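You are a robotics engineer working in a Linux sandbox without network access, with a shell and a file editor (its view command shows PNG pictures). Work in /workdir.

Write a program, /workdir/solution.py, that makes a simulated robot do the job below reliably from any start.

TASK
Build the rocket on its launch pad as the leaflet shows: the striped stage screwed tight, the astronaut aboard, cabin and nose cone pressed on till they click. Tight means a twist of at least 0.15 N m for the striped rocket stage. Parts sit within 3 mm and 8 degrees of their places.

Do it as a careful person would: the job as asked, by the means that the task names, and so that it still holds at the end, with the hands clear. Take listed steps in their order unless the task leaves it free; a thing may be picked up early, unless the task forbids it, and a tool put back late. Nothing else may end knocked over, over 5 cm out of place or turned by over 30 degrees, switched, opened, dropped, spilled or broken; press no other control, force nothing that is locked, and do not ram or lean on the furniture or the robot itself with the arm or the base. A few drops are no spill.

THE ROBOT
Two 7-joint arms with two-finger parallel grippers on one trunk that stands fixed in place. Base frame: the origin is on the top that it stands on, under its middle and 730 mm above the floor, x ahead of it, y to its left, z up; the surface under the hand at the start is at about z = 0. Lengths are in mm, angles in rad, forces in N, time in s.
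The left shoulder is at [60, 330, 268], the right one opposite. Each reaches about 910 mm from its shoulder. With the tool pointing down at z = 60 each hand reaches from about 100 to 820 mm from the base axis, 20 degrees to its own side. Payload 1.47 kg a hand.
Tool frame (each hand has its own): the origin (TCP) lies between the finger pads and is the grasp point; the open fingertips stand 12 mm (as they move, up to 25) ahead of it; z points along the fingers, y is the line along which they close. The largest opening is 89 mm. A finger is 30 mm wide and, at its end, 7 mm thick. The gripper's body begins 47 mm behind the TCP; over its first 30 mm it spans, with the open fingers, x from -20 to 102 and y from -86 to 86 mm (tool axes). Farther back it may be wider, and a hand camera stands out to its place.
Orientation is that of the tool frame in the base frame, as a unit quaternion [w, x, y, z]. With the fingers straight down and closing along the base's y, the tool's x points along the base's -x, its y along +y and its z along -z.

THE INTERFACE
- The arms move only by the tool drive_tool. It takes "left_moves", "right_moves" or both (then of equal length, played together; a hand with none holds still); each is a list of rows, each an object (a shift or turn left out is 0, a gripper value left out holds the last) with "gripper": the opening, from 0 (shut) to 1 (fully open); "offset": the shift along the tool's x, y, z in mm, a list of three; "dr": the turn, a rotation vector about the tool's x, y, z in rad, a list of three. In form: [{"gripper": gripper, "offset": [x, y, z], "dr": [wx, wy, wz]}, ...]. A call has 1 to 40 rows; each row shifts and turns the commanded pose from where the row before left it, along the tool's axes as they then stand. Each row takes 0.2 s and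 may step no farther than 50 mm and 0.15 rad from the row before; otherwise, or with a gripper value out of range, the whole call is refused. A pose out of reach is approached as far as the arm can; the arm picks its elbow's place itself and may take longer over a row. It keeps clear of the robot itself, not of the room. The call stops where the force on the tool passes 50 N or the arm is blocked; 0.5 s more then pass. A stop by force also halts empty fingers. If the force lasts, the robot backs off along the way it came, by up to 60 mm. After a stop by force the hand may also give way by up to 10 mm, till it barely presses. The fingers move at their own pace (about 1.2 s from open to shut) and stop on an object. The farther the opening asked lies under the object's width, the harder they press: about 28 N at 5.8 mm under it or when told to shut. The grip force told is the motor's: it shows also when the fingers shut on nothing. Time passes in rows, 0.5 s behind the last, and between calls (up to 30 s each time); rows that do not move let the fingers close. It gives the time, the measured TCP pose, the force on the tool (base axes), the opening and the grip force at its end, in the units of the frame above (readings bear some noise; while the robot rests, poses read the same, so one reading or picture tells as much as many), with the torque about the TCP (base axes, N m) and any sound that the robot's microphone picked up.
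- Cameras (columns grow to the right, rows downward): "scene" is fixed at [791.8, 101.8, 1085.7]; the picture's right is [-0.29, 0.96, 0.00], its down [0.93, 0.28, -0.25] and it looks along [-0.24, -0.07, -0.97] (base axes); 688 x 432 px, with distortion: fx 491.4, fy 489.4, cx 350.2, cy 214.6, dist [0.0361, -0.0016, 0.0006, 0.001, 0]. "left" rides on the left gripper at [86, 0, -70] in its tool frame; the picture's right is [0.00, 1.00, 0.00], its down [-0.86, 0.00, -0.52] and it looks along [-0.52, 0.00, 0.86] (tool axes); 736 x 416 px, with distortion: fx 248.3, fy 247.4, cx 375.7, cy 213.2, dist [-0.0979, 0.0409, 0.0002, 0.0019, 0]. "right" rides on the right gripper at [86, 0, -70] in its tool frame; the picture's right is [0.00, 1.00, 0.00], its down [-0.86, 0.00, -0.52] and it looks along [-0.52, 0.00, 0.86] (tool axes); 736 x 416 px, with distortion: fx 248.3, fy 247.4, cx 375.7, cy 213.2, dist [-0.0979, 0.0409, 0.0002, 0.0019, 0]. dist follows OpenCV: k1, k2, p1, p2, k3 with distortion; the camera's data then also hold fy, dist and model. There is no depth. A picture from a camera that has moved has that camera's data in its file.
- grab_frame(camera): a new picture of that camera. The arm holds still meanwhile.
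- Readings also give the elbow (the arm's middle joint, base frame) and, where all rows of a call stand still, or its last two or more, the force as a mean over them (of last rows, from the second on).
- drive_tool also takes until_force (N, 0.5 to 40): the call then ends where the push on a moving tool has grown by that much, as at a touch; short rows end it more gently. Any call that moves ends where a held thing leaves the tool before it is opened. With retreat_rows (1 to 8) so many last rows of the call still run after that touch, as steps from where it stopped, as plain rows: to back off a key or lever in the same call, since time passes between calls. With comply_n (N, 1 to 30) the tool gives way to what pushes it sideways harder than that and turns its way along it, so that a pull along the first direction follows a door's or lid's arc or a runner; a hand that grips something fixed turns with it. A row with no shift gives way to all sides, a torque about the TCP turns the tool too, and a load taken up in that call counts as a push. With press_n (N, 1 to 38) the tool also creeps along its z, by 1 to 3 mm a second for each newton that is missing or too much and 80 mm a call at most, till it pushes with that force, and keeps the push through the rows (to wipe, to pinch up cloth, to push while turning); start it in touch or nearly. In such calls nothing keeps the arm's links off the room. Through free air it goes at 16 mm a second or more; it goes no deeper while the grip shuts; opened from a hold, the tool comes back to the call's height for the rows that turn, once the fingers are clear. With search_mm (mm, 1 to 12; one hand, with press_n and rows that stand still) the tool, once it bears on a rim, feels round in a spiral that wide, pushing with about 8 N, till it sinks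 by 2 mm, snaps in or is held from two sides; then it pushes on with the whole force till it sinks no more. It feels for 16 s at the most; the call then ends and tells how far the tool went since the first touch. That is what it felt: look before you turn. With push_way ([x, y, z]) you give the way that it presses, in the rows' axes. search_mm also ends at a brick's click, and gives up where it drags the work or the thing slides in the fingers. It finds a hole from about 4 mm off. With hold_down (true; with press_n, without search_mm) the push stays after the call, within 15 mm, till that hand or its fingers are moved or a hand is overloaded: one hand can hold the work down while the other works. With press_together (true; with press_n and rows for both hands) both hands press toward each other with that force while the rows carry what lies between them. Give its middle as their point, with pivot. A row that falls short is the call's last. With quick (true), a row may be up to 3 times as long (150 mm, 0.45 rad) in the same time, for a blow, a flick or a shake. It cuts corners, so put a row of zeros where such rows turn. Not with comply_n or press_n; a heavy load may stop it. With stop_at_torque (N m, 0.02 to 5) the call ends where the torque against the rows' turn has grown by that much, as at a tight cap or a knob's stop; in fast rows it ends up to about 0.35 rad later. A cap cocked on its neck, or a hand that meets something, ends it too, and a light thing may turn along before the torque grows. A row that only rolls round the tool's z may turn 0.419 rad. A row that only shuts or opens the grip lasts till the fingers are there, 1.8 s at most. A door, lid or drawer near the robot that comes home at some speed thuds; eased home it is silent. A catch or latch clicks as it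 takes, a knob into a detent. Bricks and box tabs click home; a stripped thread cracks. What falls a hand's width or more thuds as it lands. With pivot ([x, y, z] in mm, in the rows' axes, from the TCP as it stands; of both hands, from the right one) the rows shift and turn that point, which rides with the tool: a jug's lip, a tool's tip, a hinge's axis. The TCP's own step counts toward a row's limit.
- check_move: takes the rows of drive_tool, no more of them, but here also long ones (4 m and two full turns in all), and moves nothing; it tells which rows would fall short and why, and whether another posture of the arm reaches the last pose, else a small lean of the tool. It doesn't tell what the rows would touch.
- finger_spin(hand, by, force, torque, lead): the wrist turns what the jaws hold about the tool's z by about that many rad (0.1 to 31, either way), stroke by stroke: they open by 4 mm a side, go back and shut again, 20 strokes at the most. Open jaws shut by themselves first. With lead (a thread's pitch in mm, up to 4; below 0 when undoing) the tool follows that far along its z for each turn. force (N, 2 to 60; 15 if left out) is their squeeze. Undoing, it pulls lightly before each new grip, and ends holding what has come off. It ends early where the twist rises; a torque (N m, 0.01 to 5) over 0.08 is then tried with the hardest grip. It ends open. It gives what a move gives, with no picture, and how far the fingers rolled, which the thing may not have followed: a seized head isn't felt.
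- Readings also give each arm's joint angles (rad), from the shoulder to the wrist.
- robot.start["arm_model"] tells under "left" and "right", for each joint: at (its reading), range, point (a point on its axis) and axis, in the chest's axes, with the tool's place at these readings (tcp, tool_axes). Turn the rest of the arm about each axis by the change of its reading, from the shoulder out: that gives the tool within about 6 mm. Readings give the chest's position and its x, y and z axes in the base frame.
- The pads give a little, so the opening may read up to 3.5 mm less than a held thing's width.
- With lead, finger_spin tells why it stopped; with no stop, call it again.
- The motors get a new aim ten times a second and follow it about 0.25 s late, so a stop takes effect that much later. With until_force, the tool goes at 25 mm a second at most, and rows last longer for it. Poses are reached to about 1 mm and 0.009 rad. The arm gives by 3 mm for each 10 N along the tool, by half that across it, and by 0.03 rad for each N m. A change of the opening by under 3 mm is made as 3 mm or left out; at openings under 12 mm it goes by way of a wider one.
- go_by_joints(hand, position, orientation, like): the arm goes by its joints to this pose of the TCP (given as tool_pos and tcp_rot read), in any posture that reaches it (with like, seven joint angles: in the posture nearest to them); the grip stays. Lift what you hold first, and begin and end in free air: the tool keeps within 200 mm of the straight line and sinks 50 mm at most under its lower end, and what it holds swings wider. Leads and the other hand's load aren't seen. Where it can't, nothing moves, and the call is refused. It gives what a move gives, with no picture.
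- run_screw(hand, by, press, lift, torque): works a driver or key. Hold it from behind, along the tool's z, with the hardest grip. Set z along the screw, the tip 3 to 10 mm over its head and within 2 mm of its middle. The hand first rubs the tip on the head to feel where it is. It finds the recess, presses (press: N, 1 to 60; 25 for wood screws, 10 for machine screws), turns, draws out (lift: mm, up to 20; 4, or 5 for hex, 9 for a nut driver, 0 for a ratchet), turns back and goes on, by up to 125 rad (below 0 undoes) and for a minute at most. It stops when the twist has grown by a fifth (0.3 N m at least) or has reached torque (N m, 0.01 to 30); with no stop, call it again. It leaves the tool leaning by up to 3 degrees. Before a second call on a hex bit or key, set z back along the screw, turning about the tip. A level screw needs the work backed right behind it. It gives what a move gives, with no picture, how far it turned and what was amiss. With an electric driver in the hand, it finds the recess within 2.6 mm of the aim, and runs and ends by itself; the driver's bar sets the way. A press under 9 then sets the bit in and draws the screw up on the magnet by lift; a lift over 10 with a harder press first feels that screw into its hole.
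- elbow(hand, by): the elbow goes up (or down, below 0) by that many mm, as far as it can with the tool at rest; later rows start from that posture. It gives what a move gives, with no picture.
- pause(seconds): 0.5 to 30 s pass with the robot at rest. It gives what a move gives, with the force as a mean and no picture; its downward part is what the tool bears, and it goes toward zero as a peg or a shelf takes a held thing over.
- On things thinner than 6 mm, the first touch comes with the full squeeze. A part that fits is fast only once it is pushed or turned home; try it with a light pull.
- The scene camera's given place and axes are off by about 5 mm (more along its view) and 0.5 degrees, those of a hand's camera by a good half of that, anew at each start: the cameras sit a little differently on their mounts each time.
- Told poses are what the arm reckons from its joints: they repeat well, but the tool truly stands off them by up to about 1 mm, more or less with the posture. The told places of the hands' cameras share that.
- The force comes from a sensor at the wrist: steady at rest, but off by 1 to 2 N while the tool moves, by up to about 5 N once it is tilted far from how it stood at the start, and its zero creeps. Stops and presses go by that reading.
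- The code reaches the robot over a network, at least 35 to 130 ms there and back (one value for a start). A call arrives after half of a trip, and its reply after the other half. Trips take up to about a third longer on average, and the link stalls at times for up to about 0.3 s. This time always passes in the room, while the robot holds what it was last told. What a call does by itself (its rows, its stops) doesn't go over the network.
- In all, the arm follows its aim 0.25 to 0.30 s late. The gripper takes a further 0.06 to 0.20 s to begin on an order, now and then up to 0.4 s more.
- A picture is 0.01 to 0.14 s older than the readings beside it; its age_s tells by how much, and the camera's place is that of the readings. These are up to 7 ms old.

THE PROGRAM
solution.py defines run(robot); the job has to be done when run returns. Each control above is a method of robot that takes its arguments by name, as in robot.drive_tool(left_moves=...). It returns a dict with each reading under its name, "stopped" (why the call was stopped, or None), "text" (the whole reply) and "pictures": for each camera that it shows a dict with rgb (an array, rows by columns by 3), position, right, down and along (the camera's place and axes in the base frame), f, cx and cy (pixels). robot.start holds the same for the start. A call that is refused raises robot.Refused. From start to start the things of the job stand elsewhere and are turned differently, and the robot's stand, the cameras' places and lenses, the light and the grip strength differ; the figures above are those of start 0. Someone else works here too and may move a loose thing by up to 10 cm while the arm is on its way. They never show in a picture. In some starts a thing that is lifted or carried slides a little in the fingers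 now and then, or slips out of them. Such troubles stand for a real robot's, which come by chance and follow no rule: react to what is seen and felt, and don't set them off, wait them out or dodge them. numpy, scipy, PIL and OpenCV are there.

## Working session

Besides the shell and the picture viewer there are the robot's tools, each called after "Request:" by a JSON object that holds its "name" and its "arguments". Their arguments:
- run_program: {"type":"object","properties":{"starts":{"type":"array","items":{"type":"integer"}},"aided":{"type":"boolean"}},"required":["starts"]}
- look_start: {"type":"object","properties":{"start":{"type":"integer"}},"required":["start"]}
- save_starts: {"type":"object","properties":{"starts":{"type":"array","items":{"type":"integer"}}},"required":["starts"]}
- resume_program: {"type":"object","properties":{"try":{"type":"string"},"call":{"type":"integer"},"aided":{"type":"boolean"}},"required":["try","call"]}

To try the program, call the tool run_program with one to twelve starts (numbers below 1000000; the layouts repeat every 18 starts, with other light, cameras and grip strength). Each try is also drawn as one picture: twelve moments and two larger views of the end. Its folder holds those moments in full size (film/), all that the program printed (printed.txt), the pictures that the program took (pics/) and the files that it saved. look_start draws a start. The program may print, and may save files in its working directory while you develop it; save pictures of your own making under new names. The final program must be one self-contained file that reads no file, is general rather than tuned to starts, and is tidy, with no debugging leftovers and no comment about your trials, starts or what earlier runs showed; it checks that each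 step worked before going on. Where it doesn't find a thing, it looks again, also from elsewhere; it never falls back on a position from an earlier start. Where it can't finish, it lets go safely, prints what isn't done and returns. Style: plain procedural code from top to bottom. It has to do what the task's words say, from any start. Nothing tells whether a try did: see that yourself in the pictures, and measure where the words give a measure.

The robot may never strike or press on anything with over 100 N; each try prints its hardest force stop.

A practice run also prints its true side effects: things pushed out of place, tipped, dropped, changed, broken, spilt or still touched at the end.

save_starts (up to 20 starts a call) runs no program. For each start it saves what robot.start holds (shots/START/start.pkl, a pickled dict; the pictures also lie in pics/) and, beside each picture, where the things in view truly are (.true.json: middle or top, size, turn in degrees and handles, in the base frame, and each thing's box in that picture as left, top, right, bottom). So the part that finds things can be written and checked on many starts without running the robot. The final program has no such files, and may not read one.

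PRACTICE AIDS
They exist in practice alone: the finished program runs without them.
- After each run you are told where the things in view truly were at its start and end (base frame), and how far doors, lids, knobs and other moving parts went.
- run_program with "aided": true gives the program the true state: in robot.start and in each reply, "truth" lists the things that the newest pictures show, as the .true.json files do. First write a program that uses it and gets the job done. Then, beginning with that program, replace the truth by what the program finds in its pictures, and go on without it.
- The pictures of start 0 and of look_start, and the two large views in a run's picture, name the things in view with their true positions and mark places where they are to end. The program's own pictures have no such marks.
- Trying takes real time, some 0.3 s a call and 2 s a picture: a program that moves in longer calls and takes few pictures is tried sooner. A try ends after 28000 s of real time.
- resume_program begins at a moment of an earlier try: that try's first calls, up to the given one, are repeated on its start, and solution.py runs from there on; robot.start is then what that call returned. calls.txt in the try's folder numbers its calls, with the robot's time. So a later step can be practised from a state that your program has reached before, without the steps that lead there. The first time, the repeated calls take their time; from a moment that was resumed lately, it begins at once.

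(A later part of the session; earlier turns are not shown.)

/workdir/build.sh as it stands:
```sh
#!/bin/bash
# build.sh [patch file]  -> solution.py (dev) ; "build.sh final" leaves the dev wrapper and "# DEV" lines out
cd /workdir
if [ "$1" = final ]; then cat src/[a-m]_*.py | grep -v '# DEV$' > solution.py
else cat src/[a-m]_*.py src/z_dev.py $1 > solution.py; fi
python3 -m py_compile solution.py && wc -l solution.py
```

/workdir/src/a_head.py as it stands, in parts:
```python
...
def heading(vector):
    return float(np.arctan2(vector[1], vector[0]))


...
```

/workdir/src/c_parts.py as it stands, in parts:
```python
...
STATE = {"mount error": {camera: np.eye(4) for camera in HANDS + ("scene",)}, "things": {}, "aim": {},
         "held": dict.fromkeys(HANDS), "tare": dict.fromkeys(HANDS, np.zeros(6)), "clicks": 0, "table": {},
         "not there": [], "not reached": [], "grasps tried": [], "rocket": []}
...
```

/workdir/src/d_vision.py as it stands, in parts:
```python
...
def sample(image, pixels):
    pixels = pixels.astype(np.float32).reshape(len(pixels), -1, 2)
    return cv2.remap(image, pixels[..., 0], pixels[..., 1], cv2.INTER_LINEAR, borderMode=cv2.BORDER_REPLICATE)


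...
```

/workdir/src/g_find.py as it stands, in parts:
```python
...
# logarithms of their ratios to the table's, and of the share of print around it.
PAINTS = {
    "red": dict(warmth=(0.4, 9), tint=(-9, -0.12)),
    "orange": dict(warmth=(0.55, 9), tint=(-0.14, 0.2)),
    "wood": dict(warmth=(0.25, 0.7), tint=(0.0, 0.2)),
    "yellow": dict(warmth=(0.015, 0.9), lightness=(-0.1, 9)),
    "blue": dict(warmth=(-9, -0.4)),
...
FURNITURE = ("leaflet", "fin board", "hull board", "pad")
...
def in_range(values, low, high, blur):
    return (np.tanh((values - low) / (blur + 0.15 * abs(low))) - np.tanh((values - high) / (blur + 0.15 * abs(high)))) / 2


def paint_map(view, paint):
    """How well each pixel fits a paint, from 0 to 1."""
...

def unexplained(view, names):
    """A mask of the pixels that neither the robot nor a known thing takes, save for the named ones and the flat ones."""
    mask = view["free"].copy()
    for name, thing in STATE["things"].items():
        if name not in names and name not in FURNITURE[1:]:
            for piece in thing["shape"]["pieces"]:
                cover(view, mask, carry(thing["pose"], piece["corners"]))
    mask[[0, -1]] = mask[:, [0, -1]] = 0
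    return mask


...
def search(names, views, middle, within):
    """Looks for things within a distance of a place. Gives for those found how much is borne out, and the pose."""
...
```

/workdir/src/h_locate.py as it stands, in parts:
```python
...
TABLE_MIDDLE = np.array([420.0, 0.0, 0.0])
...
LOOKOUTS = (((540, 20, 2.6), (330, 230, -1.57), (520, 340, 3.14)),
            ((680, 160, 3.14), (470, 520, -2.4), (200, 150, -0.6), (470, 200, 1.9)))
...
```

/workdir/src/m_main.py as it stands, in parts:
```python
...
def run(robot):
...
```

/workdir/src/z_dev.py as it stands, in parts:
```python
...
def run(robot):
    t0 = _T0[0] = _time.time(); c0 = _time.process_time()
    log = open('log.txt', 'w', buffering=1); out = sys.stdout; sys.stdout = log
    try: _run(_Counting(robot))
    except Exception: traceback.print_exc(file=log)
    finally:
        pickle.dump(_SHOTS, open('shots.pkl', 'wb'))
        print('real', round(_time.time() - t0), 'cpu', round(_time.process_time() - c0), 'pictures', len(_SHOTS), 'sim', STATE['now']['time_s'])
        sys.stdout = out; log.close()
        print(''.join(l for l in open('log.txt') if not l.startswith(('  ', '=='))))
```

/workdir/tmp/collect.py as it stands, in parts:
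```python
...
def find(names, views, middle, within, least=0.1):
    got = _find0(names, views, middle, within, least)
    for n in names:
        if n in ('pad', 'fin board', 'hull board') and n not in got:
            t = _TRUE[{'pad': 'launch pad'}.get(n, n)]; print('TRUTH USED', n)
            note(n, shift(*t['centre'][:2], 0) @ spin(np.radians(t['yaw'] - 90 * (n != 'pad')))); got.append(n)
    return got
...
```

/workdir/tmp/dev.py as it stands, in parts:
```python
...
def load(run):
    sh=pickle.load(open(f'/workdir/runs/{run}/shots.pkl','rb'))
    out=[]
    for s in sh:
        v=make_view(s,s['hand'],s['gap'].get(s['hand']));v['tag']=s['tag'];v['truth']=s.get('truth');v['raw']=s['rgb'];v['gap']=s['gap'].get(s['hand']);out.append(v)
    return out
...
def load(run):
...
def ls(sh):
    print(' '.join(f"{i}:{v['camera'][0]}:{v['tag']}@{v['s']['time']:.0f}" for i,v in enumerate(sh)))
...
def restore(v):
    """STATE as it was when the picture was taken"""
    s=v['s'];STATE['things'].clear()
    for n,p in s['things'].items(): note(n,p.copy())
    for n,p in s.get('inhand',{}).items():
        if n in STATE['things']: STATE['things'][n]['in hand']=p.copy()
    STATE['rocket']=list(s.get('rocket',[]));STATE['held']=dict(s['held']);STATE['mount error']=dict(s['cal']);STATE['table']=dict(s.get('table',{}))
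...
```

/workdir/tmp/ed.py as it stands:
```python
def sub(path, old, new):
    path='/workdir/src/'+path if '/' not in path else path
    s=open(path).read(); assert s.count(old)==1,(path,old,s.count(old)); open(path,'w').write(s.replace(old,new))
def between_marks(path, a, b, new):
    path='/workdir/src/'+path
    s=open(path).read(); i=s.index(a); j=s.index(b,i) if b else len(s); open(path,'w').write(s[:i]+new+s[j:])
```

```bash
cd /workdir; cat src/j_build.py; python3 -c "
import cv2,numpy as np
ims=[cv2.resize(cv2.imread(f'runs/033_start104/pics/{n}.png'),(736,416)) for n in ('617_right','621_right','637_right','641_left')]
cv2.imwrite('tmp/a.png',np.vstack([np.hstack(ims[:2]),np.hstack(ims[2:])]))"
```

```text
# ------------------------------------------------------------------------------------ building

# For each kind of part: the part that guides it, its seat in that part's frame, and how far over the
# seat it enters, is held from all sides, and is in.
SEATS = {
    "nozzle": ("pad", shift(z=12), 92, 62, 27),
    "tail": ("pad", shift(z=36), 68, 42, 2.5),
    "fin": ("tail", shift(13.45, 0, -17), 39, 33, 2.5),
    "ring": ("pad", shift(z=80), 24, 0, 2.5),
    "stage": ("pad", shift(z=90), 14, 0, 8.5),
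    "cabin": ("stage", shift(z=50), 7, 0, 3.5),
    "astronaut": ("cabin", shift(z=12), 28, 0, 3.3),
    "nose": ("cabin", shift(z=32.7), 26, 0, 3.8),
}
NOZZLE_DROP = 25
OFFSETS = np.array(list(itertools.product(np.arange(-3, 3.1, 0.2), repeat=2)))
TIGHT = 0.21
THREAD_PITCH = 1.25
WRIST_SWING = 2.6


def seats_of(name):
    """The poses in which a part would be in its place."""
    base, seat, *_ = SEATS[kind_of(name)]
    seats = [pose_of(base) @ spin(angle) @ seat for angle in turns_of("tail" if name in FINS else name)]
    return [seat for seat in seats if name not in FINS
            or all(np.linalg.norm((seat - pose_of(other))[:3, 3]) > 8 for other in FINS if other in STATE["rocket"])]


def nearest_seat(name):
    return min(seats_of(name), key=lambda seat: np.linalg.norm((seat - pose_of(name))[:3]))


def height_over(seat, name, view):
    """How high a view shows a part over its seat; infinite if it does not show it there at all."""
    shape, others = SHAPES[kind_of(name)], solids([name], seat[:3, 3], 150)
    poses = [seat, scan(shape, seat, [view], np.array([shift(z=height) for height in np.arange(0, 16, 0.5)]), others)]
    poses = [fit(shape, pose, [view], (2.5, 1.5), (0.5, 0.5, 1.5, 0.01, 0.01, 0.02), others=others) for pose in poses]
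    shares = [edges.sum() / (len(edges) + 10) for pose in poses for edges in [edge_support(shape, pose, [view], others)]]
    print('   over seat', np.array(shares), np.array([(pose - seat)[2, 3] for pose in poses]))  # DEV
    return ((poses[1] if shares[1] > shares[0] + 0.02 else poses[0]) - seat)[2, 3] if max(shares) > 0.2 else np.inf


def sight_on_rocket(name, hand):
    """Looks where the rocket is and how high over its seat a part stands. Gives that height."""
    view = snap(hand)
    if not track_rocket([view], but=name):
        return np.inf
    height = height_over(nearest_seat(name), name, view)
    note(name, shift(z=min(height, 20)) @ nearest_seat(name))
    return height


def take_as_seated(name):
    """Counts a part to the rocket if it was seen in its place. Tells whether it was."""
    pose, seat = pose_of(name), nearest_seat(name)
    miss = (pose - seat)[:3, 3]
    show('seat check', pose, seat)  # DEV
    proud = {"stage": 8.5, "cabin": 3.5, "nose": 3.8}.get(name, 2.2)
    seated = np.linalg.norm(miss[:2]) < 2.5 and -2.5 < miss[2] < proud and angle_between(pose[:3, 2], Z) < 0.12
    if seated:
        note(name, shift(z=miss[2] * (name == "stage")) @ seat)
        STATE["rocket"].append(name)
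    return seated


def bring(hand, name):
    """Carries the held part over its seat and measures both there. Gives the tool's pose at the seat."""
    thing = STATE["things"][name]
    base, _, entry, *_ = SEATS[thing["kind"]]
    for _ in range(4):
        k = visit(hand, [shift(z=entry + 14) @ seat @ inverse(thing["in hand"]) for seat in seats_of(name)], 3)
        if k is None:
            raise Trouble(f"the {hand} hand can't bring the {name} to the rocket")
        view = look_in_hand(hand)
        before = pose_of("pad")  # DEV
        if not track_rocket([view]):
            find_rocket()
            continue
        show('pad moved', pose_of("pad"), before); b4 = pose_of(base)  # DEV
        others = solids([base], middle_of(base), 150)
        guide = fit(SHAPES[base], pose_of(base), [view], (2.5, 1.5), (1, 1, 0.1, 0.001, 0.001, 0.01), others=others)
        show('guide ' + base, guide, b4)  # DEV
        goal = guide @ inverse(pose_of(base)) @ seats_of(name)[k] @ inverse(thing["in hand"])
        if np.linalg.norm((shift(z=entry + 14) @ goal - STATE["aim"][hand])[:3, 3]) < 6:
            return goal
    raise Trouble(f"the {name} did not come to rest over its place")


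def likeliest_offset(misses, doubt):
    """Where to try next, beside the goal: near it, but away from the offsets that missed."""
    chance = (1 + (OFFSETS ** 2).sum(1) / doubt ** 2) ** -2
    for miss in misses:
        chance *= 1 - 0.85 * np.exp(-((OFFSETS - miss) ** 2).sum(1) / 0.3)
    return OFFSETS[chance.argmax()]


def lower(hand, height, pace, force):
    """Moves the tool down to a height, or till it touches with a force. Tells whether it touched."""
    return bool(drive(hand, shift(z=height - STATE["aim"][hand][2, 3]) @ STATE["aim"][hand], pace, until_force=force)["stopped"])


def insert(hand, name, goal, doubt):
    """Lowers the held part to its seat. Where it lands on a rim, it lifts it and tries beside that
    point. Tells whether the part is in."""
    _, _, entry, guided, inside = SEATS[kind_of(name)]
    end = goal[2, 3] + (NOZZLE_DROP if name == "nozzle" else -2)
    drive(hand, shift(z=entry + 5) @ goal, 6)
    tare(hand)
    lowest, misses, force = np.inf, [], 4
    while len(misses) < 5 * doubt:
        if not lower(hand, max(end, STATE["aim"][hand][2, 3] - 8), 1.3, force):
            lower(hand, end, 2.2, 4)
        *aside, left = (told_pose(hand) - goal)[:3, 3]
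        print('   left', round(left, 1), np.array(aside), felt(hand))  # DEV
        if left < inside:
            return True
        if left < lowest - 1.5:
            lowest, misses, force = left, [], 8
        elif left < guided:
            break
        else:
            misses.append(aside)
            twist = (0, 0.04, -0.04, 0, 0.08, -0.08)[len(misses) % 6] * (name == "tail")
            drive(hand, shift(*likeliest_offset(misses, doubt), left + 3) @ goal @ spin(twist), 6)
            force = 4
    drive(hand, shift(z=goal[2, 3] + entry + 14 - STATE["aim"][hand][2, 3]) @ STATE["aim"][hand], 3)
    return False


def fetch(name, attempt):
    """Takes a part in the grasp that it is put on with, after standing it up where that is needed.
    Gives the hand, or None if the part is in its place already."""
    seats = [shift(z=NOZZLE_DROP * (name == "nozzle")) @ seat for seat in seats_of(name)]
    for _ in range(5):
        (hand, views), cost = locate(name, attempt), np.inf
        if take_as_seated(name):
            return None
        if pose_of(name)[2, 2] > 0.4:
            hand, cost, plan = choose_hand(hand, lambda hand: plan_mounting(hand, name, seats), 7)
        if np.isfinite(cost) and (name in FINS or cost < 25 or cost < plan_turning(hand, name)[0] + 12):
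            pick_up(hand, name, views, *plan)
            return hand
        if name not in FINS:
            rearrange(nearest_hands(middle_of(name))[0], name, views)
            continue
        hand, cost, plan = choose_hand(hand, lambda hand: plan_edge_grasp(hand, name), 20)
        if np.isfinite(cost):
            pick_up(hand, name, views, *plan)
            return hand_over(hand, name)
        drag_clear(name)
    raise Trouble(f"the {name} did not come to stand")


def put_on(name, attempt):
    """Fetches a part and puts it on the rocket."""
    hand = fetch(name, attempt)
    if hand is None:
        return
    STATE["clicks"] = 0
    if not any(insert(hand, name, bring(hand, name), doubt) for doubt in (1.0, 1.3, 1.8, 3.0)):
        raise Trouble(f"the {name} does not go in")
    if felt(hand)[2] > 1.5:
        bear_down(hand, 0, 1)
    back_off(hand)
    if sight_on_rocket(name, hand) > 10 or not take_as_seated(name):
        raise Trouble(f"the {name} is not seen in its place")


def come_over(name, attempt, tool, gap):
    """Takes a hand to where it will grip or press a part of the rocket, given as the tool's pose
    on that part. Gives the hand and that pose, as a last look has it."""
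    hand = nearest_hands(middle_of(name))[attempt % 3 == 2]
    park(other_hand(hand))
    for _ in range(3):
        tools = [spin(angle) @ tool for angle in turns_of(name)]
        k = visit(hand, [shift(z=APPROACH) @ pose_of(name) @ choice for choice in tools], 5)
        if k is None:
            break
        if track_rocket([snap(hand)]):
            set_gap(hand, gap)
            return hand, pose_of(name) @ tools[k]
        find_rocket()
    raise Trouble(f"the {hand} hand can't get at the {name}")


def wrist_roll(hand):
    """How far the wrist has rolled about the tool's z."""
    return joint_angles(hand)[6] * roll_sense(hand)


def screw_on(hand, angle, **options):
    """Turns the tool to the right, following the thread. Tells whether it was stopped."""
    goal = STATE["aim"][hand] @ spin(angle) @ shift(z=THREAD_PITCH * angle / (2 * np.pi))
    return bool(drive(hand, goal, twist=0.1, **options)["stopped"])


def run_down(hand):
    """Turns the gripped stage till it resists or the wrist's swing is used up. Tells whether it resists."""
    for angle in [(WRIST_SWING - wrist_roll(hand)) / 4] * 4:
        bear_down(hand, 14, 2)
        stopped = angle > 0 and screw_on(hand, angle, stop_at_torque=0.09)
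        print('   roll', round(wrist_roll(hand), 2), stopped, felt(hand), told_pose(hand)[:3, 3])  # DEV
        if stopped:
            return True
    return False


def tighten(hand):
    """Turns the gripped stage in small steps while it resists. Gives the torque that it came to."""
    bear_down(hand, 20)
    torques = [0.0] * 4
    while len(torques) < 30 and wrist_roll(hand) < WRIST_SWING + 0.3:
        screw_on(hand, 0.025)
        torques.append(felt(hand)[5])
        print('   tighten', round(wrist_roll(hand), 2), felt(hand), told_pose(hand)[:3, 3])  # DEV
        if np.median(torques[-5:]) >= TIGHT or len(torques) > 12 and np.median(torques[-7:]) < 0.06:
            break
    return np.median(torques[-5:])


def screw_tight(name, attempt):
    """Turns the stage down the stud, stroke by stroke, till it resists with the torque TIGHT."""
    hand, goal = come_over(name, attempt, grasp_pose(name, 0), 64)
    drive(hand, goal, 10, until_force=6)
    twist = 0.0
    for _ in range(8):
        for _ in range(2):
            drive(hand, STATE["aim"][hand] @ spin(max(-WRIST_SWING - wrist_roll(hand), -3)), twist=0.4)
        if sight_on_rocket(name, hand) > 10:
            raise Trouble("the stage is not seen on its stud")
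        STATE["aim"][hand] = tool = told_pose(hand)
        show('stage from tool', pose_of(name), STATE["aim"][hand])  # DEV
        drive(hand, frame((pose_of(name) @ grasp_pose(name, 0))[:3, 3], swing(tool[:3, 2], -Z) @ tool[:3, :3]), 3)
        tare(hand)
        if abs(set_gap(hand, 0) - GRIPS[name][0]) > 3:
            raise Trouble("the fingers missed the stage")
        if twist > 0.1 or run_down(hand):
            twist = tighten(hand)
        bear_down(hand, 0, 1)
        set_gap(hand, 64)
        if twist >= TIGHT:
            break
    drive(hand, shift(z=APPROACH) @ STATE["aim"][hand], 15)
    if sight_on_rocket(name, hand) > 2.5 or twist < TIGHT:
        raise Trouble("the stage is not tight on its seat")
    note(name, nearest_seat(name))


def press_home(name, attempt):
    """Presses on the cabin's floor or the nose's tip with shut fingertips till it clicks."""
    if STATE["clicks"]:
        return
    top, aside = {"cabin": (16.7, 0), "nose": (69.4, 3.5)}[name]
    hand, goal = come_over(name, attempt, pointing_down(top * Z, 0) @ shift(0, aside, -finger_reach(0)), 0)
    drive(hand, shift(z=28 if name == "cabin" else 10) @ goal, 10)
    tare(hand)
    drive(hand, shift(z=-5) @ goal, 2.2, until_force=4)
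    if abs((told_pose(hand) - goal)[2, 3] - 1) > 3.5:
        raise Trouble(f"the fingers did not land on the {name}")
    for force in (9, 15, 21, 27, 33, 38, 42):
        if not STATE["clicks"]:
            bear_down(hand, force, 2)
            print('   press', force, (told_pose(hand) - goal)[:3, 3], felt(hand))  # DEV
    bear_down(hand, 0, 1)
    drive(hand, shift(z=APPROACH) @ STATE["aim"][hand], 10)
    if not STATE["clicks"]:
        raise Trouble(f"the {name} did not click")


def make_room(name, attempt):
    """Moves loose parts that lie on or against the launch pad to a board."""
    for part in itertools.chain(*LOOK_ALIKES):
        if part in STATE["things"] and np.linalg.norm((middle_of(part) - middle_of(name))[:2]) < 62 + SHAPES[part]["radius"]:
            hand, views = locate(part, attempt)
            rearrange(hand, part, views)
```

View /workdir/tmp/a.png

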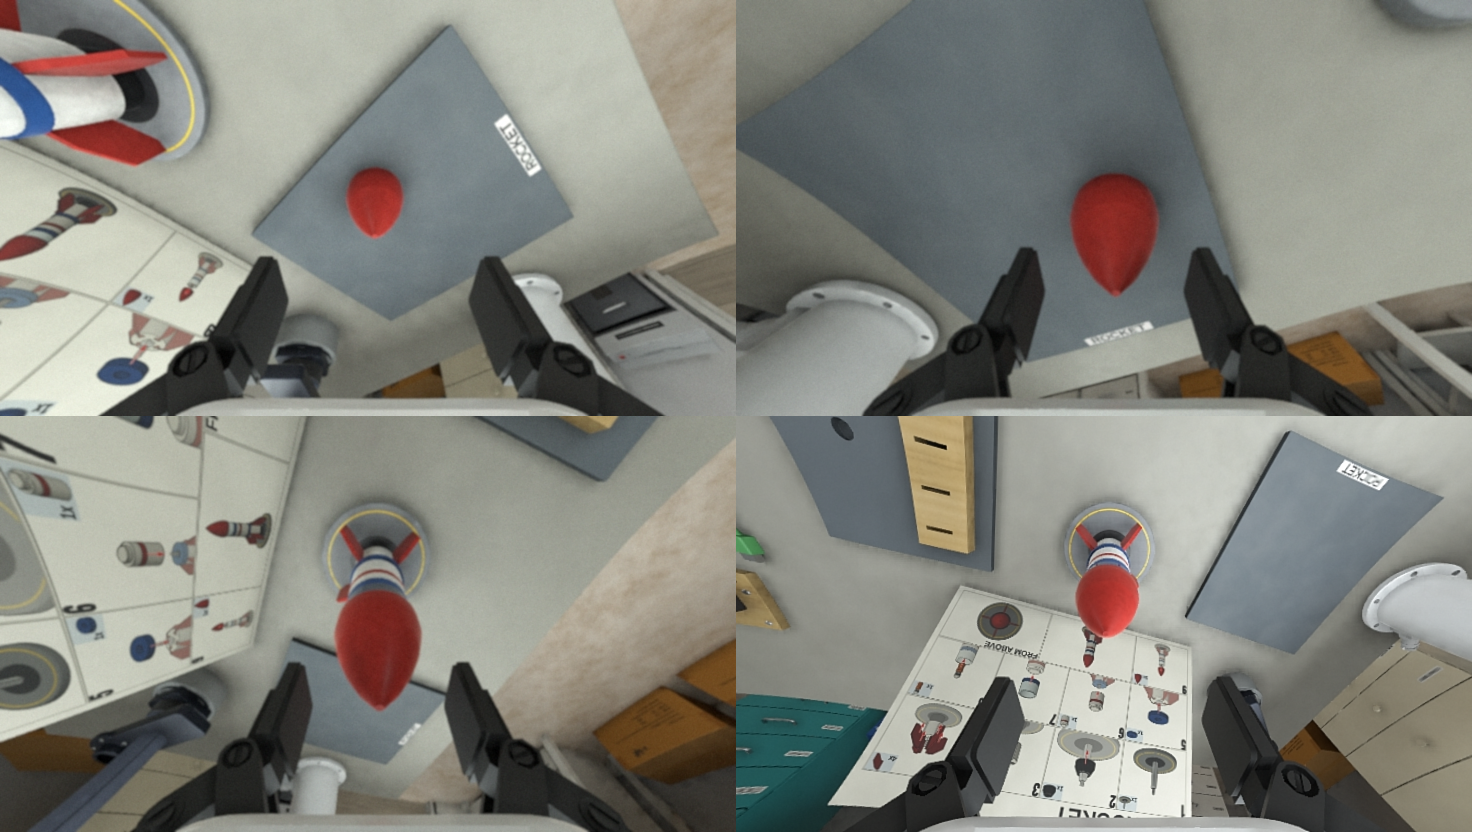

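```bash
cd /workdir; python3 -c "
import cv2,numpy as np,glob
fs=sorted(glob.glob('runs/033_start103/pics/0[0-2]*.png'))[3:11]
print(fs)
ims=[cv2.resize(cv2.imread(f),(736,416)) for f in fs]
cv2.imwrite('tmp/a.png',np.vstack([np.hstack(ims[i:i+2]) for i in range(0,8,2)]))"; cat runs/038_start103/log.txt; cat runs/033_start103/pics/006_left.json
```

```text
['runs/033_start103/pics/006_left.png', 'runs/033_start103/pics/009_left.png', 'runs/033_start103/pics/011_left.png', 'runs/033_start103/pics/015_right.png', 'runs/033_start103/pics/017_right.png', 'runs/033_start103/pics/020_right.png', 'runs/033_start103/pics/023_scene.png', 'runs/033_start103/pics/026_left.png']
   search leaflet 7 680 0.09 at [103.3 -76.3 130. ] tilt 0
   search fin board 7 680 0.30 at [488.2 244.9  16.8] tilt 0
   search hull board 7 680 0.42 at [ 476.7 -354.8    5.7] tilt 0 | truth off [-0.3  0.2 -0.3] tilt 0 dyaw -0.2
   search pad 7 680 none
TRUTH USED pad
   search leaflet 16 680 0.07 at [380.2 706.2 130. ] tilt 0
   search fin board 16 680 0.36 at [487.3 246.2  16.7] tilt 0
   search hull board 16 680 0.46 at [ 476.3 -354.4    5.1] tilt 0 | truth off [-0.7  0.6 -0.9] tilt 0 dyaw -0.2
   search pad 16 680 0.33 at [447.3 -51.1  51.9] tilt 0 | truth off [ 1.3 -0.1 -0.1] tilt 0 dyaw -3.5
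{"position": [626.2, -31.9, 468.9], "right": [-0.5197, -0.8544, 0.0017], "down": [-0.8355, 0.5087, 0.2082], "along": [-0.1787, 0.1068, -0.9781], "f": 248.3, "cx": 375.7, "cy": 213.2, "fy": 247.4, "dist": [-0.0979, 0.0409, 0.0002, 0.0019, 0], "model": "radial", "age_s": 0.135}
```

View /workdir/tmp/a.png

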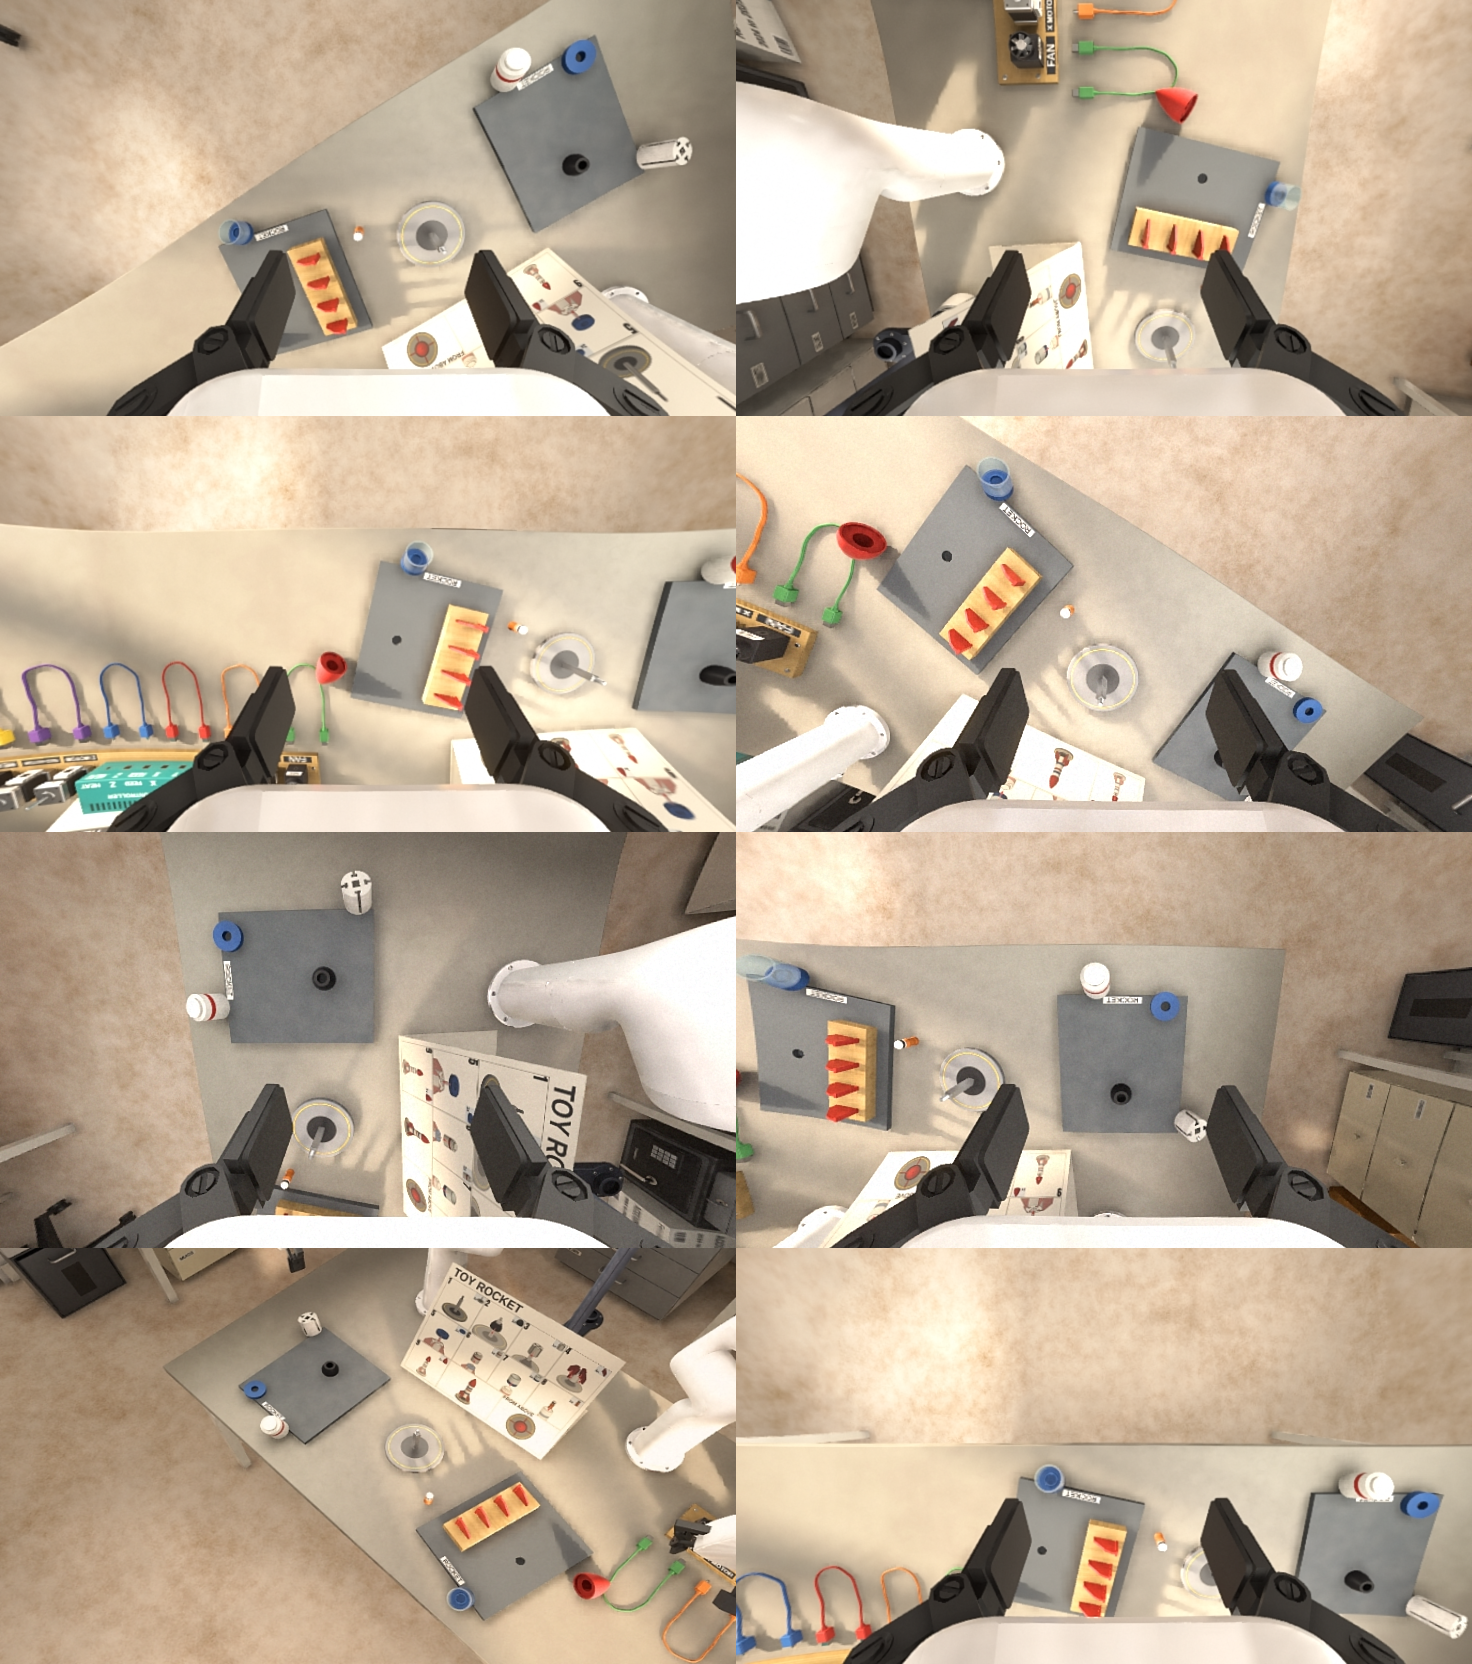

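```bash
cd /workdir; cat tmp/ed.py; grep -h "search leaflet\|  leaflet" runs/038_start*/log.txt | cut -c1-150; cat runs/038_start210/log.txt | cut -c1-170; grep -n "paint_map\|\"colours\"" src/*.py | cut -c1-150; cat tmp/t11.py | head -30
```

```text
def sub(path, old, new):
    path='/workdir/src/'+path if '/' not in path else path
    s=open(path).read(); assert s.count(old)==1,(path,old,s.count(old)); open(path,'w').write(s.replace(old,new))
def between_marks(path, a, b, new):
    path='/workdir/src/'+path
    s=open(path).read(); i=s.index(a); j=s.index(b,i) if b else len(s); open(path,'w').write(s[:i]+new+s[j:])
   search leaflet 7 680 0.09 at [103.3 -76.3 130. ] tilt 0
   search leaflet 16 680 0.07 at [380.2 706.2 130. ] tilt 0
   search leaflet 7 680 0.15 at [247.2  -0.9 130. ] tilt 0
   search leaflet 7 680 0.28 at [192.  -22.2 130.1] tilt 0
   leaflet at [190.6 -34.2 130.7] tilt 0 | truth off [-1.4  0.8 -2.3] tilt 0 dyaw -0.3
   search leaflet 7 680 0.23 at [198.3  -1.2 130. ] tilt 0
   leaflet at [198.4  -1.3 130.3] tilt 0 | truth off [ 0.4  0.7 -2.7] tilt 0 dyaw 0.2
   search leaflet 7 680 0.30 at [182.4 -46.  130. ] tilt 0
   search leaflet 7 680 0.18 at [174.1 -18.5 130. ] tilt 0
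   search leaflet 7 680 0.20 at [183.3 -15.5 130.1] tilt 0
   search leaflet 7 680 0.38 at [181.1 -46.2 130.5] tilt 0
   leaflet at [180.5 -45.7 131.4] tilt 0 | truth off [-1.5 -0.7 -1.6] tilt 0 dyaw 0.5
   search leaflet 7 680 0.23 at [172.5   5.  130.1] tilt 0
   search leaflet 7 680 0.11 at [213.6 261.2 130. ] tilt 0 | truth off [-14.4   5.2  -3. ] tilt 0 dyaw 7.3
   search leaflet 7 680 0.36 at [168.1 -41.4 130.2] tilt 0
   search leaflet 7 680 0.15 at [162.8 -26.1 130. ] tilt 0
   leaflet at [182.2 -36.4 130.6] tilt 0 | truth off [-0.8 -0.4 -2.4] tilt 0 dyaw 0.9
   search leaflet 7 680 0.23 at [198.3  -1.2 130. ] tilt 0
   search fin board 7 680 none
   search hull board 7 680 0.37 at [ 472.1 -349.1    5.6] tilt 0 | truth off [ 1.1  0.9 -0.4] tilt 0 dyaw 0.7
TRUTH USED fin board
   search pad 7 680 0.32 at [449.5 -31.1  52. ] tilt 0 | truth off [-0.5  0.9  0. ] tilt 0 dyaw -9.0
   search nozzle 9 680 0.62 at [ 512.1 -484.3   20.1] tilt 29 | truth off [0.1 0.7 0.1] tilt 26 dyaw 0.0
   search stage 9 680 0.49 at [ 587.9 -131.3   29.7] tilt 1 | truth off [-0.1 -0.3  0.7] tilt 0 dyaw 0.0
   search tail 9 680 0.39 at [ 639.3 -352.6   28.2] tilt 14 | truth off [0.3 0.4 1.2] tilt 15 dyaw 2.5
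   search cabin 9 680 0.30 at [655.6 426.6  24.2] tilt 22 | truth off [-0.4  1.6 -1.8] tilt 17 dyaw -0.0
   search ring 9 680 0.62 at [ 384.3 -223.7   17.2] tilt 2 | truth off [0.3 0.3 0.2] tilt 0 dyaw 0.0
   search nose 9 680 0.68 at [484.  108.6  19.5] tilt 111 | truth off [-1.   0.6 -0.5] tilt 115 dyaw 0.0
   search astronaut 9 680 0.36 at [654.5 121.4  26.8] tilt 1 | truth off [-0.5  0.4  3.8] tilt 0 dyaw -0.0
   search pad 10 140 0.51 at [449.6 -31.4  53.3] tilt 0 | truth off [-0.4  0.6  1.3] tilt 0 dyaw -0.7
   pad shares [0.42 0.53 0.47 0.43 0.47 0.41 0.51 0.53 0.45 0.41]
   search nozzle 2 130 0.60 at [ 512.1 -485.5   22.1] tilt 27 | truth off [ 0.1 -0.5  2.1] tilt 26 dyaw 0.0
   search stage 2 130 none
   search tail 2 130 0.48 at [ 639.1 -353.4   28.6] tilt 15 | truth off [ 0.1 -0.4  1.6] tilt 15 dyaw 2.1
   search cabin 2 130 none
   search ring 2 130 0.65 at [ 383.9 -223.9   18. ] tilt 1 | truth off [-0.1  0.1  1. ] tilt 0 dyaw -0.0
   search stage 2 130 0.52 at [ 587.8 -130.5   29.4] tilt 0 | truth off [-0.2  0.5  0.4] tilt 0 dyaw -0.0
   search tail 2 130 none
   search cabin 2 130 0.36 at [655.5 424.7  27.1] tilt 17 | truth off [-0.5 -0.3  1.1] tilt 17 dyaw 0.0
   search ring 2 130 none
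   search astronaut 2 130 0.47 at [653.9 120.8  24.7] tilt 1 | truth off [-1.1 -0.2  1.7] tilt 0 dyaw -0.0
   search nose 2 130 0.61 at [485.1 108.8  20.1] tilt 114 | truth off [0.1 0.8 0.1] tilt 115 dyaw 0.0
   search fin 2 2 130 0.47 at [437.4 227.8  42.2] tilt 2 | truth off [-0.6  0.8 -0.8] tilt 2 dyaw -0.3
   leaflet at [198.4  -1.3 130.3] tilt 0 | truth off [ 0.4  0.7 -2.7] tilt 0 dyaw 0.2
   pad at [449.9 -31.5  52.7] tilt 0 | truth off [-0.1  0.5  0.7] tilt 0 dyaw -0.4 {'left': [-1.7, -2.4, -3.0, 3.8, 1.6, 0.1], 'right': [0.1, -3.2, -1.4, 2.8, -0.8, 4.3],
== 0 make_room pad time 161.5 call 79 real 1090 shots 35
dev stop
Not done: make_room pad, put_on nozzle, put_on tail, put_on fin 1, put_on fin 2, put_on fin 3, put_on fin 4, put_on ring, put_on stage, screw_tight stage, put_on cabin, p
real 1090 cpu 140 pictures 35 sim 161.5
src/g_find.py:88:def paint_map(view, paint):
src/g_find.py:90:    if "colours" not in view:
src/g_find.py:98:        view["colours"] = dict(warmth=warmth, tint=logs[..., 1] - logs[..., ::2].mean(2),
src/g_find.py:102:        view[paint] = np.prod([in_range(view["colours"][key], *limits, 0.04 if key == "lightness" else 0.012)
src/g_find.py:217:            paints += list(sample(paint_map(view, paint), pixels[own])[:, 0])
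src/g_find.py:274:    maps = [{paint: (2 * paint_map(view, paint) - 1) * mask for paint in set(shape["paints"])} for view, mask in zip(views, masks)]
exec(open('/workdir/tmp/dev.py').read())
import collections
KIND=dict(pad='pad', nozzle='nozzle', tail='tail', ring='locking', fin='rocket fin', astronaut='astro', stage='stage', cabin='cabin', nose='nose', leaflet='leaflet')
def truths(s):
    T=pickle.load(open(glob.glob(f'/workdir/runs/01[67]_start{s}/truth0.pkl')[0],'rb'));out=[]
    for t in T:
        n=t['name'];k=([k for k,w in KIND.items() if w in n] or [n])[0]
        if k in SHAPES: out.append((k,shift(*t['centre'])@spin(np.radians(t['yaw']))@shift(*-SHAPES[k]['middle']),t))
    return out
if __name__=='__main__':
  data=collections.defaultdict(list)
  for s in range(18,36):
    sh=load(f'01[67]_start{s}');T=truths(s)
    for v in sh[:6]:
        g=np.stack(np.meshgrid(np.arange(280,680,10.),np.arange(-550,550,10.),0.),-1).reshape(-1,3)
        px=project(v,g);ok=in_picture(v,px);c=sample(v['rgb'],px[ok])[:,0]
        b=c.mean(1);ref=np.median(c[(b>np.percentile(b,45))&(b<np.percentile(b,80))],0)
        if s in (18,22,30): print(s,v['camera'],ref)
        eye=camera_pose(v)[:3,3]
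        for k,p,t in T:
            if t['tilt']>3 or k=='nose': continue
            if np.linalg.norm(p[:3,3]-eye)>620: continue
            p=fit(SHAPES[k],p,[v],(3,2,1.5),(4,4,.1,.001,.001,.01))
            S=SHAPES[k];P=carry(p,S['spots']);N=S['normals']@p[:3,:3].T
            ok=((N*unit(eye-P)).sum(1)>.4)&in_picture(v,project(v,P),20)
            ok&=~hidden(P,eye,v['blockers']+[(SHAPES[a],b,.5) for a,b,_ in T])
            if ok.sum()==0: continue
            c=np.log((sample(v['rgb'],project(v,P[ok]))[:,0]+4)/(ref+4))
            for pt,x in zip(S['paints'][ok],c): data[k,pt].append([x[0]-x[1],x[2]-x[1],x.max()])
  for k,x in sorted(data.items()):
```

```bash
cd /workdir; cp -r src old/src_2200; python3 - <<'E'
exec(open('tmp/ed.py').read())
between_marks('g_find.py','def paint_map(view, paint):','def unexplained(','''def colours_of(view):
    """The QUALITIES of each pixel of a view."""
    if "colours" not in view:
        logs = (np.log(view["rgb"] + 4) - STATE["table"][view["camera"]]).astype(np.float32)
        warmth, bright = logs[..., 0] - logs[..., 2], logs.max(2)
        slate = in_range(warmth, *PAINTS["slate"]["warmth"], 0.012)
        ground = (slate + in_range(warmth, -0.035, 0.035, 0.012)) * view["free"] * (bright > -0.9) + 1e-4
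        total, weight = (cv2.blur(cv2.blur(image.astype(np.float32), (91, 91)), (91, 91))
                         for image in (ground * (bright + 0.25 * slate), ground))
        lightness = bright - total / weight + np.clip(view["rgb"].min(2) - 215, 0, 30) / 200
        ink = (cv2.morphologyEx(bright, cv2.MORPH_BLACKHAT, np.ones((5, 5))) > 0.08) & (bright > -0.7)
        printed = cv2.blur(cv2.morphologyEx(ink.astype(np.float32), cv2.MORPH_CLOSE, np.ones((37, 37))), (7, 7))
        view["colours"] = np.dstack([warmth, logs[..., 1] - logs[..., ::2].mean(2), lightness, printed]).astype(np.float32)
    return view["colours"]


def paint_fit(colours, paint):
    """How well colours fit a paint, from 0 to 1."""
    return np.prod([in_range(colours[..., QUALITIES.index(key)], *limits, 0.04 if key == "lightness" else 0.012)
                    for key, limits in PAINTS[paint].items()], 0).astype(np.float32)


''')
sub('g_find.py','paints += list(sample(paint_map(view, paint), pixels[own])[:, 0])','paints += list(paint_fit(sample(colours_of(view), pixels[own])[:, 0], paint))')
sub('g_find.py','maps = [{paint: (2 * paint_map(view, paint) - 1) * mask for paint in set(shape["paints"])} for view, mask in zip(views, masks)]',
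 'maps = [{paint: (2 * paint_fit(colours_of(view), paint) - 1) * mask for paint in set(shape["paints"])}\n            for view, mask in zip(views, masks)]')
sub('g_find.py','PAINTS = {','QUALITIES = ("warmth", "tint", "lightness", "print")\nPAINTS = {')
sub('z_dev.py',"'pictures', len(_SHOTS), 'sim'","'MB', __import__('resource').getrusage(0).ru_maxrss // 1024, 'pictures', len(_SHOTS), 'sim'")
s=open('tmp/collect.py').read()
s=s.replace("if n in ('pad', 'fin board', 'hull board') and n not in got:","if n in ('pad', 'fin board', 'hull board', 'leaflet') and n not in got:")
s=s.replace("_TRUE[{'pad': 'launch pad'}.get(n, n)]","_TRUE[{'pad': 'launch pad', 'leaflet': 'toy rocket leaflet'}.get(n, n)]").replace("90 * (n != 'pad')","90 * ('board' in n)")
s+='''
_overview0 = overview
def overview(lookouts):
    views = _overview0(lookouts)
    if lookouts is LOOKOUTS[0]: _overview0(LOOKOUTS[1])
    return views
'''
open('tmp/collect.py','w').write(s)
E
grep -n "def _vs_truth" -A8 src/z_dev.py | head -3; python3 - <<'E'
exec(open('/workdir/tmp/dev.py').read())
sh=load('038_start210');ls(sh)
print([ (t['name'],t['centre'],t['yaw']) for t in sh[6]['truth'] if 'board' in t['name'] or 'leaf' in t['name']])
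for n in FURNITURE: print(n, np.degrees(heading(sh[-1]['s']['things'][n][:3,0])))
restore(sh[8]);t=time.time()
for names in (('leaflet',),('fin board','hull board'),('pad',),('stage','tail')):
    r=search(names,sh[:7],TABLE_MIDDLE,680);print({k:(round(v[0],2),v[1][:3,3]) for k,v in r.items()},time.time()-t)
print(__import__('resource').getrusage(0).ru_maxrss // 1024)
E
```

```text
45:def _vs_truth(name, pose):
46-    m = carry(pose, SHAPES[kind_of(name)]['middle'])
47-    T = [t for t in STATE.get('truth') or [] if _WORDS.get(kind_of(name), name) in t['name']]
0:l:overview:@10 1:l:overview:@13 2:l:overview:@17 3:r:overview:@22 4:r:overview:@26 5:r:overview:@29 6:s:overview:@31 7:l:survey:@40 8:r:survey:@43 9:l:study_pad:@48 10:l:study_pad:@51 11:l:study_pad:@54 12:l:study_pad:@56 13:l:study_pad:@58 14:r:study_pad:@65 15:r:study_pad:@67 16:r:study_pad:@70 17:r:study_pad:@73 18:r:study_pad:@75 19:r:close_views:nozzle@83 20:r:close_views:nozzle@86 21:r:close_views:tail@91 22:r:close_views:tail@94 23:r:close_views:ring@102 24:r:close_views:ring@105 25:r:close_views:stage@111 26:r:close_views:stage@114 27:l:close_views:cabin@127 28:l:close_views:cabin@130 29:l:close_views:astronaut@137 30:l:close_views:astronaut@141 31:l:close_views:nose@145 32:l:close_views:nose@148 33:l:close_views:fin 2@152 34:l:close_views:fin 2@155
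[('hull board', [471.0, -350.0, 6.0], 85.0)]
leaflet 93.17014823083603
fin board 9.775277667810053
hull board 85.51333947478976
pad 34.58259610973662
{'leaflet': (np.float64(0.23), array([198.28,  -1.13,  -0.05]))} 1.09559965133667
{'fin board': (np.float64(0.02), array([512.8 , 315.68,   0.03])), 'hull board': (np.float64(0.37), array([ 472.13, -349.06,   -0.4 ]))} 3.67323637008667
{'pad': (np.float64(0.32), array([449.73, -30.99,  -0.31]))} 8.957353591918945
{'stage': (np.float64(0.44), array([ 587.03, -139.25,    2.26])), 'tail': (np.float64(0.3), array([ 634.8 , -350.48,    6.03]))} 48.783050775527954
447
```

```bash
cd /workdir; export OMP_NUM_THREADS=1; python3 - <<'E'
exec(open('/workdir/tmp/dev.py').read())
import cProfile,pstats
sh=load('038_start210')
print({t['name']:(t['centre'],t['yaw']) for v in sh for t in v['truth'] if 'board' in t['name'] or 'leaf' in t['name'] or 'rocket fin' in t['name']})
restore(sh[8]);t=time.time()
cProfile.run("r=search(('stage','tail'),sh[:7],TABLE_MIDDLE,680)",'/tmp/p');pstats.Stats('/tmp/p').sort_stats('cumtime').print_stats(18)
E
grep -h "fin board" runs/03[28]_start*/log.txt | head -20
```

```text
{'rocket fin': ([438.0, 227.0, 43.0], 100.0), 'hull board': ([471.0, -350.0, 6.0], 85.0), 'fin board': ([512.0, 302.0, 17.0], 100.0), 'toy rocket leaflet': ([198.0, -2.0, 133.0], 93.0)}
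Wed Dec 30 21:54:12 2026    /tmp/p

         6150063 function calls (6149383 primitive calls) in 42.784 seconds

   Ordered by: cumulative time
   List reduced from 256 to 18 due to restriction <18>

   ncalls  tottime  percall  cumtime  percall filename:lineno(function)
        1    0.000    0.000   42.784   42.784 {built-in method builtins.exec}
        1    0.000    0.000   42.783   42.783 <string>:1(<module>)
        1    0.000    0.000   42.783   42.783 /workdir/src/g_find.py:296(search)
        2    0.005    0.002   42.771   21.385 /workdir/src/g_find.py:274(sightings)
        8    0.000    0.000   40.223    5.028 /workdir/src/g_find.py:258(settle)
      177    0.006    0.000   40.211    0.227 /workdir/src/g_find.py:233(sharpen)
     8235    5.600    0.001   29.763    0.004 /workdir/src/b_shapes.py:153(hidden)
     5193    0.321    0.000   28.230    0.005 /workdir/src/d_vision.py:45(seen_outline)
2722/2042    0.005    0.000   27.285    0.013 {built-in method builtins.max}
        9    0.001    0.000   26.498    2.944 /workdir/src/g_find.py:249(shake)
     1014    0.017    0.000   25.349    0.025 /workdir/src/g_find.py:226(judge)
      837    0.002    0.000   21.625    0.026 /workdir/src/g_find.py:240(<lambda>)
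     1014    0.056    0.000   20.182    0.020 /workdir/src/g_find.py:205(edge_support)
    18876    0.362    0.000   20.021    0.001 /workdir/src/b_shapes.py:105(depth)
    42713    4.510    0.000   19.515    0.000 /workdir/src/b_shapes.py:96(piece_depth)
      270    0.084    0.000   14.809    0.055 /workdir/src/d_vision.py:92(fit)
    42713   10.164    0.000   11.344    0.000 /workdir/src/b_shapes.py:21(section_depth)
       40    0.000    0.000    8.481    0.212 /workdir/src/g_find.py:260(<genexpr>)


   search fin board 7 680 0.38 at [526.7 341.4  16.8] tilt 0 | truth off [-0.3  0.4 -0.2] tilt 0 dyaw 0.6
   search fin board 7 680 0.36 at [468.9 306.4  17.7] tilt 0 | truth off [-0.1 -0.6  0.7] tilt 0 dyaw 0.0
   search fin board 7 680 0.38 at [517.4 231.6  17.1] tilt 0
   search fin board 7 680 0.28 at [474.3 297.2  17. ] tilt 0
   search fin board 7 680 0.32 at [495.1 251.3  17.4] tilt 0
   search fin board 7 680 0.34 at [466.9 240.5  17.5] tilt 0
   search fin board 7 680 0.30 at [488.2 244.9  16.8] tilt 0
   search fin board 16 680 0.36 at [487.3 246.2  16.7] tilt 0
   search fin board 7 680 0.36 at [494.7 251.   17.3] tilt 0
   search fin board 7 680 0.27 at [496.  250.4  16.7] tilt 0
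   search fin board 7 680 none
TRUTH USED fin board
   search fin board 7 680 0.27 at [486.4 245.9  17.3] tilt 0
   search fin board 7 680 0.35 at [492.  343.7  17. ] tilt 0 | truth off [0.  1.7 0. ] tilt 0 dyaw 0.3
   search fin board 7 680 0.37 at [467.4 238.9  16.7] tilt 0
   search fin board 7 680 0.39 at [484.7 247.   17.1] tilt 0
   search fin board 7 680 0.21 at [488.7 343.5  17.5] tilt 0 | truth off [-3.3  1.5  0.5] tilt 0 dyaw 0.4
   search fin board 7 680 0.22 at [631.6 246.7  17.5] tilt 0
   search fin board 7 680 none
TRUTH USED fin board
```

```bash
cd /workdir; sed -i "s/ - 90 \* ('board' in n)//" tmp/collect.py; grep -n "TRUTH USED" -A1 tmp/collect.py; bash build.sh tmp/collect.py
```

```text
13:            t = _TRUE[{'pad': 'launch pad', 'leaflet': 'toy rocket leaflet'}.get(n, n)]; print('TRUTH USED', n)
14-            note(n, shift(*t['centre'][:2], 0) @ spin(np.radians(t['yaw']))); got.append(n)
2230 solution.py
```

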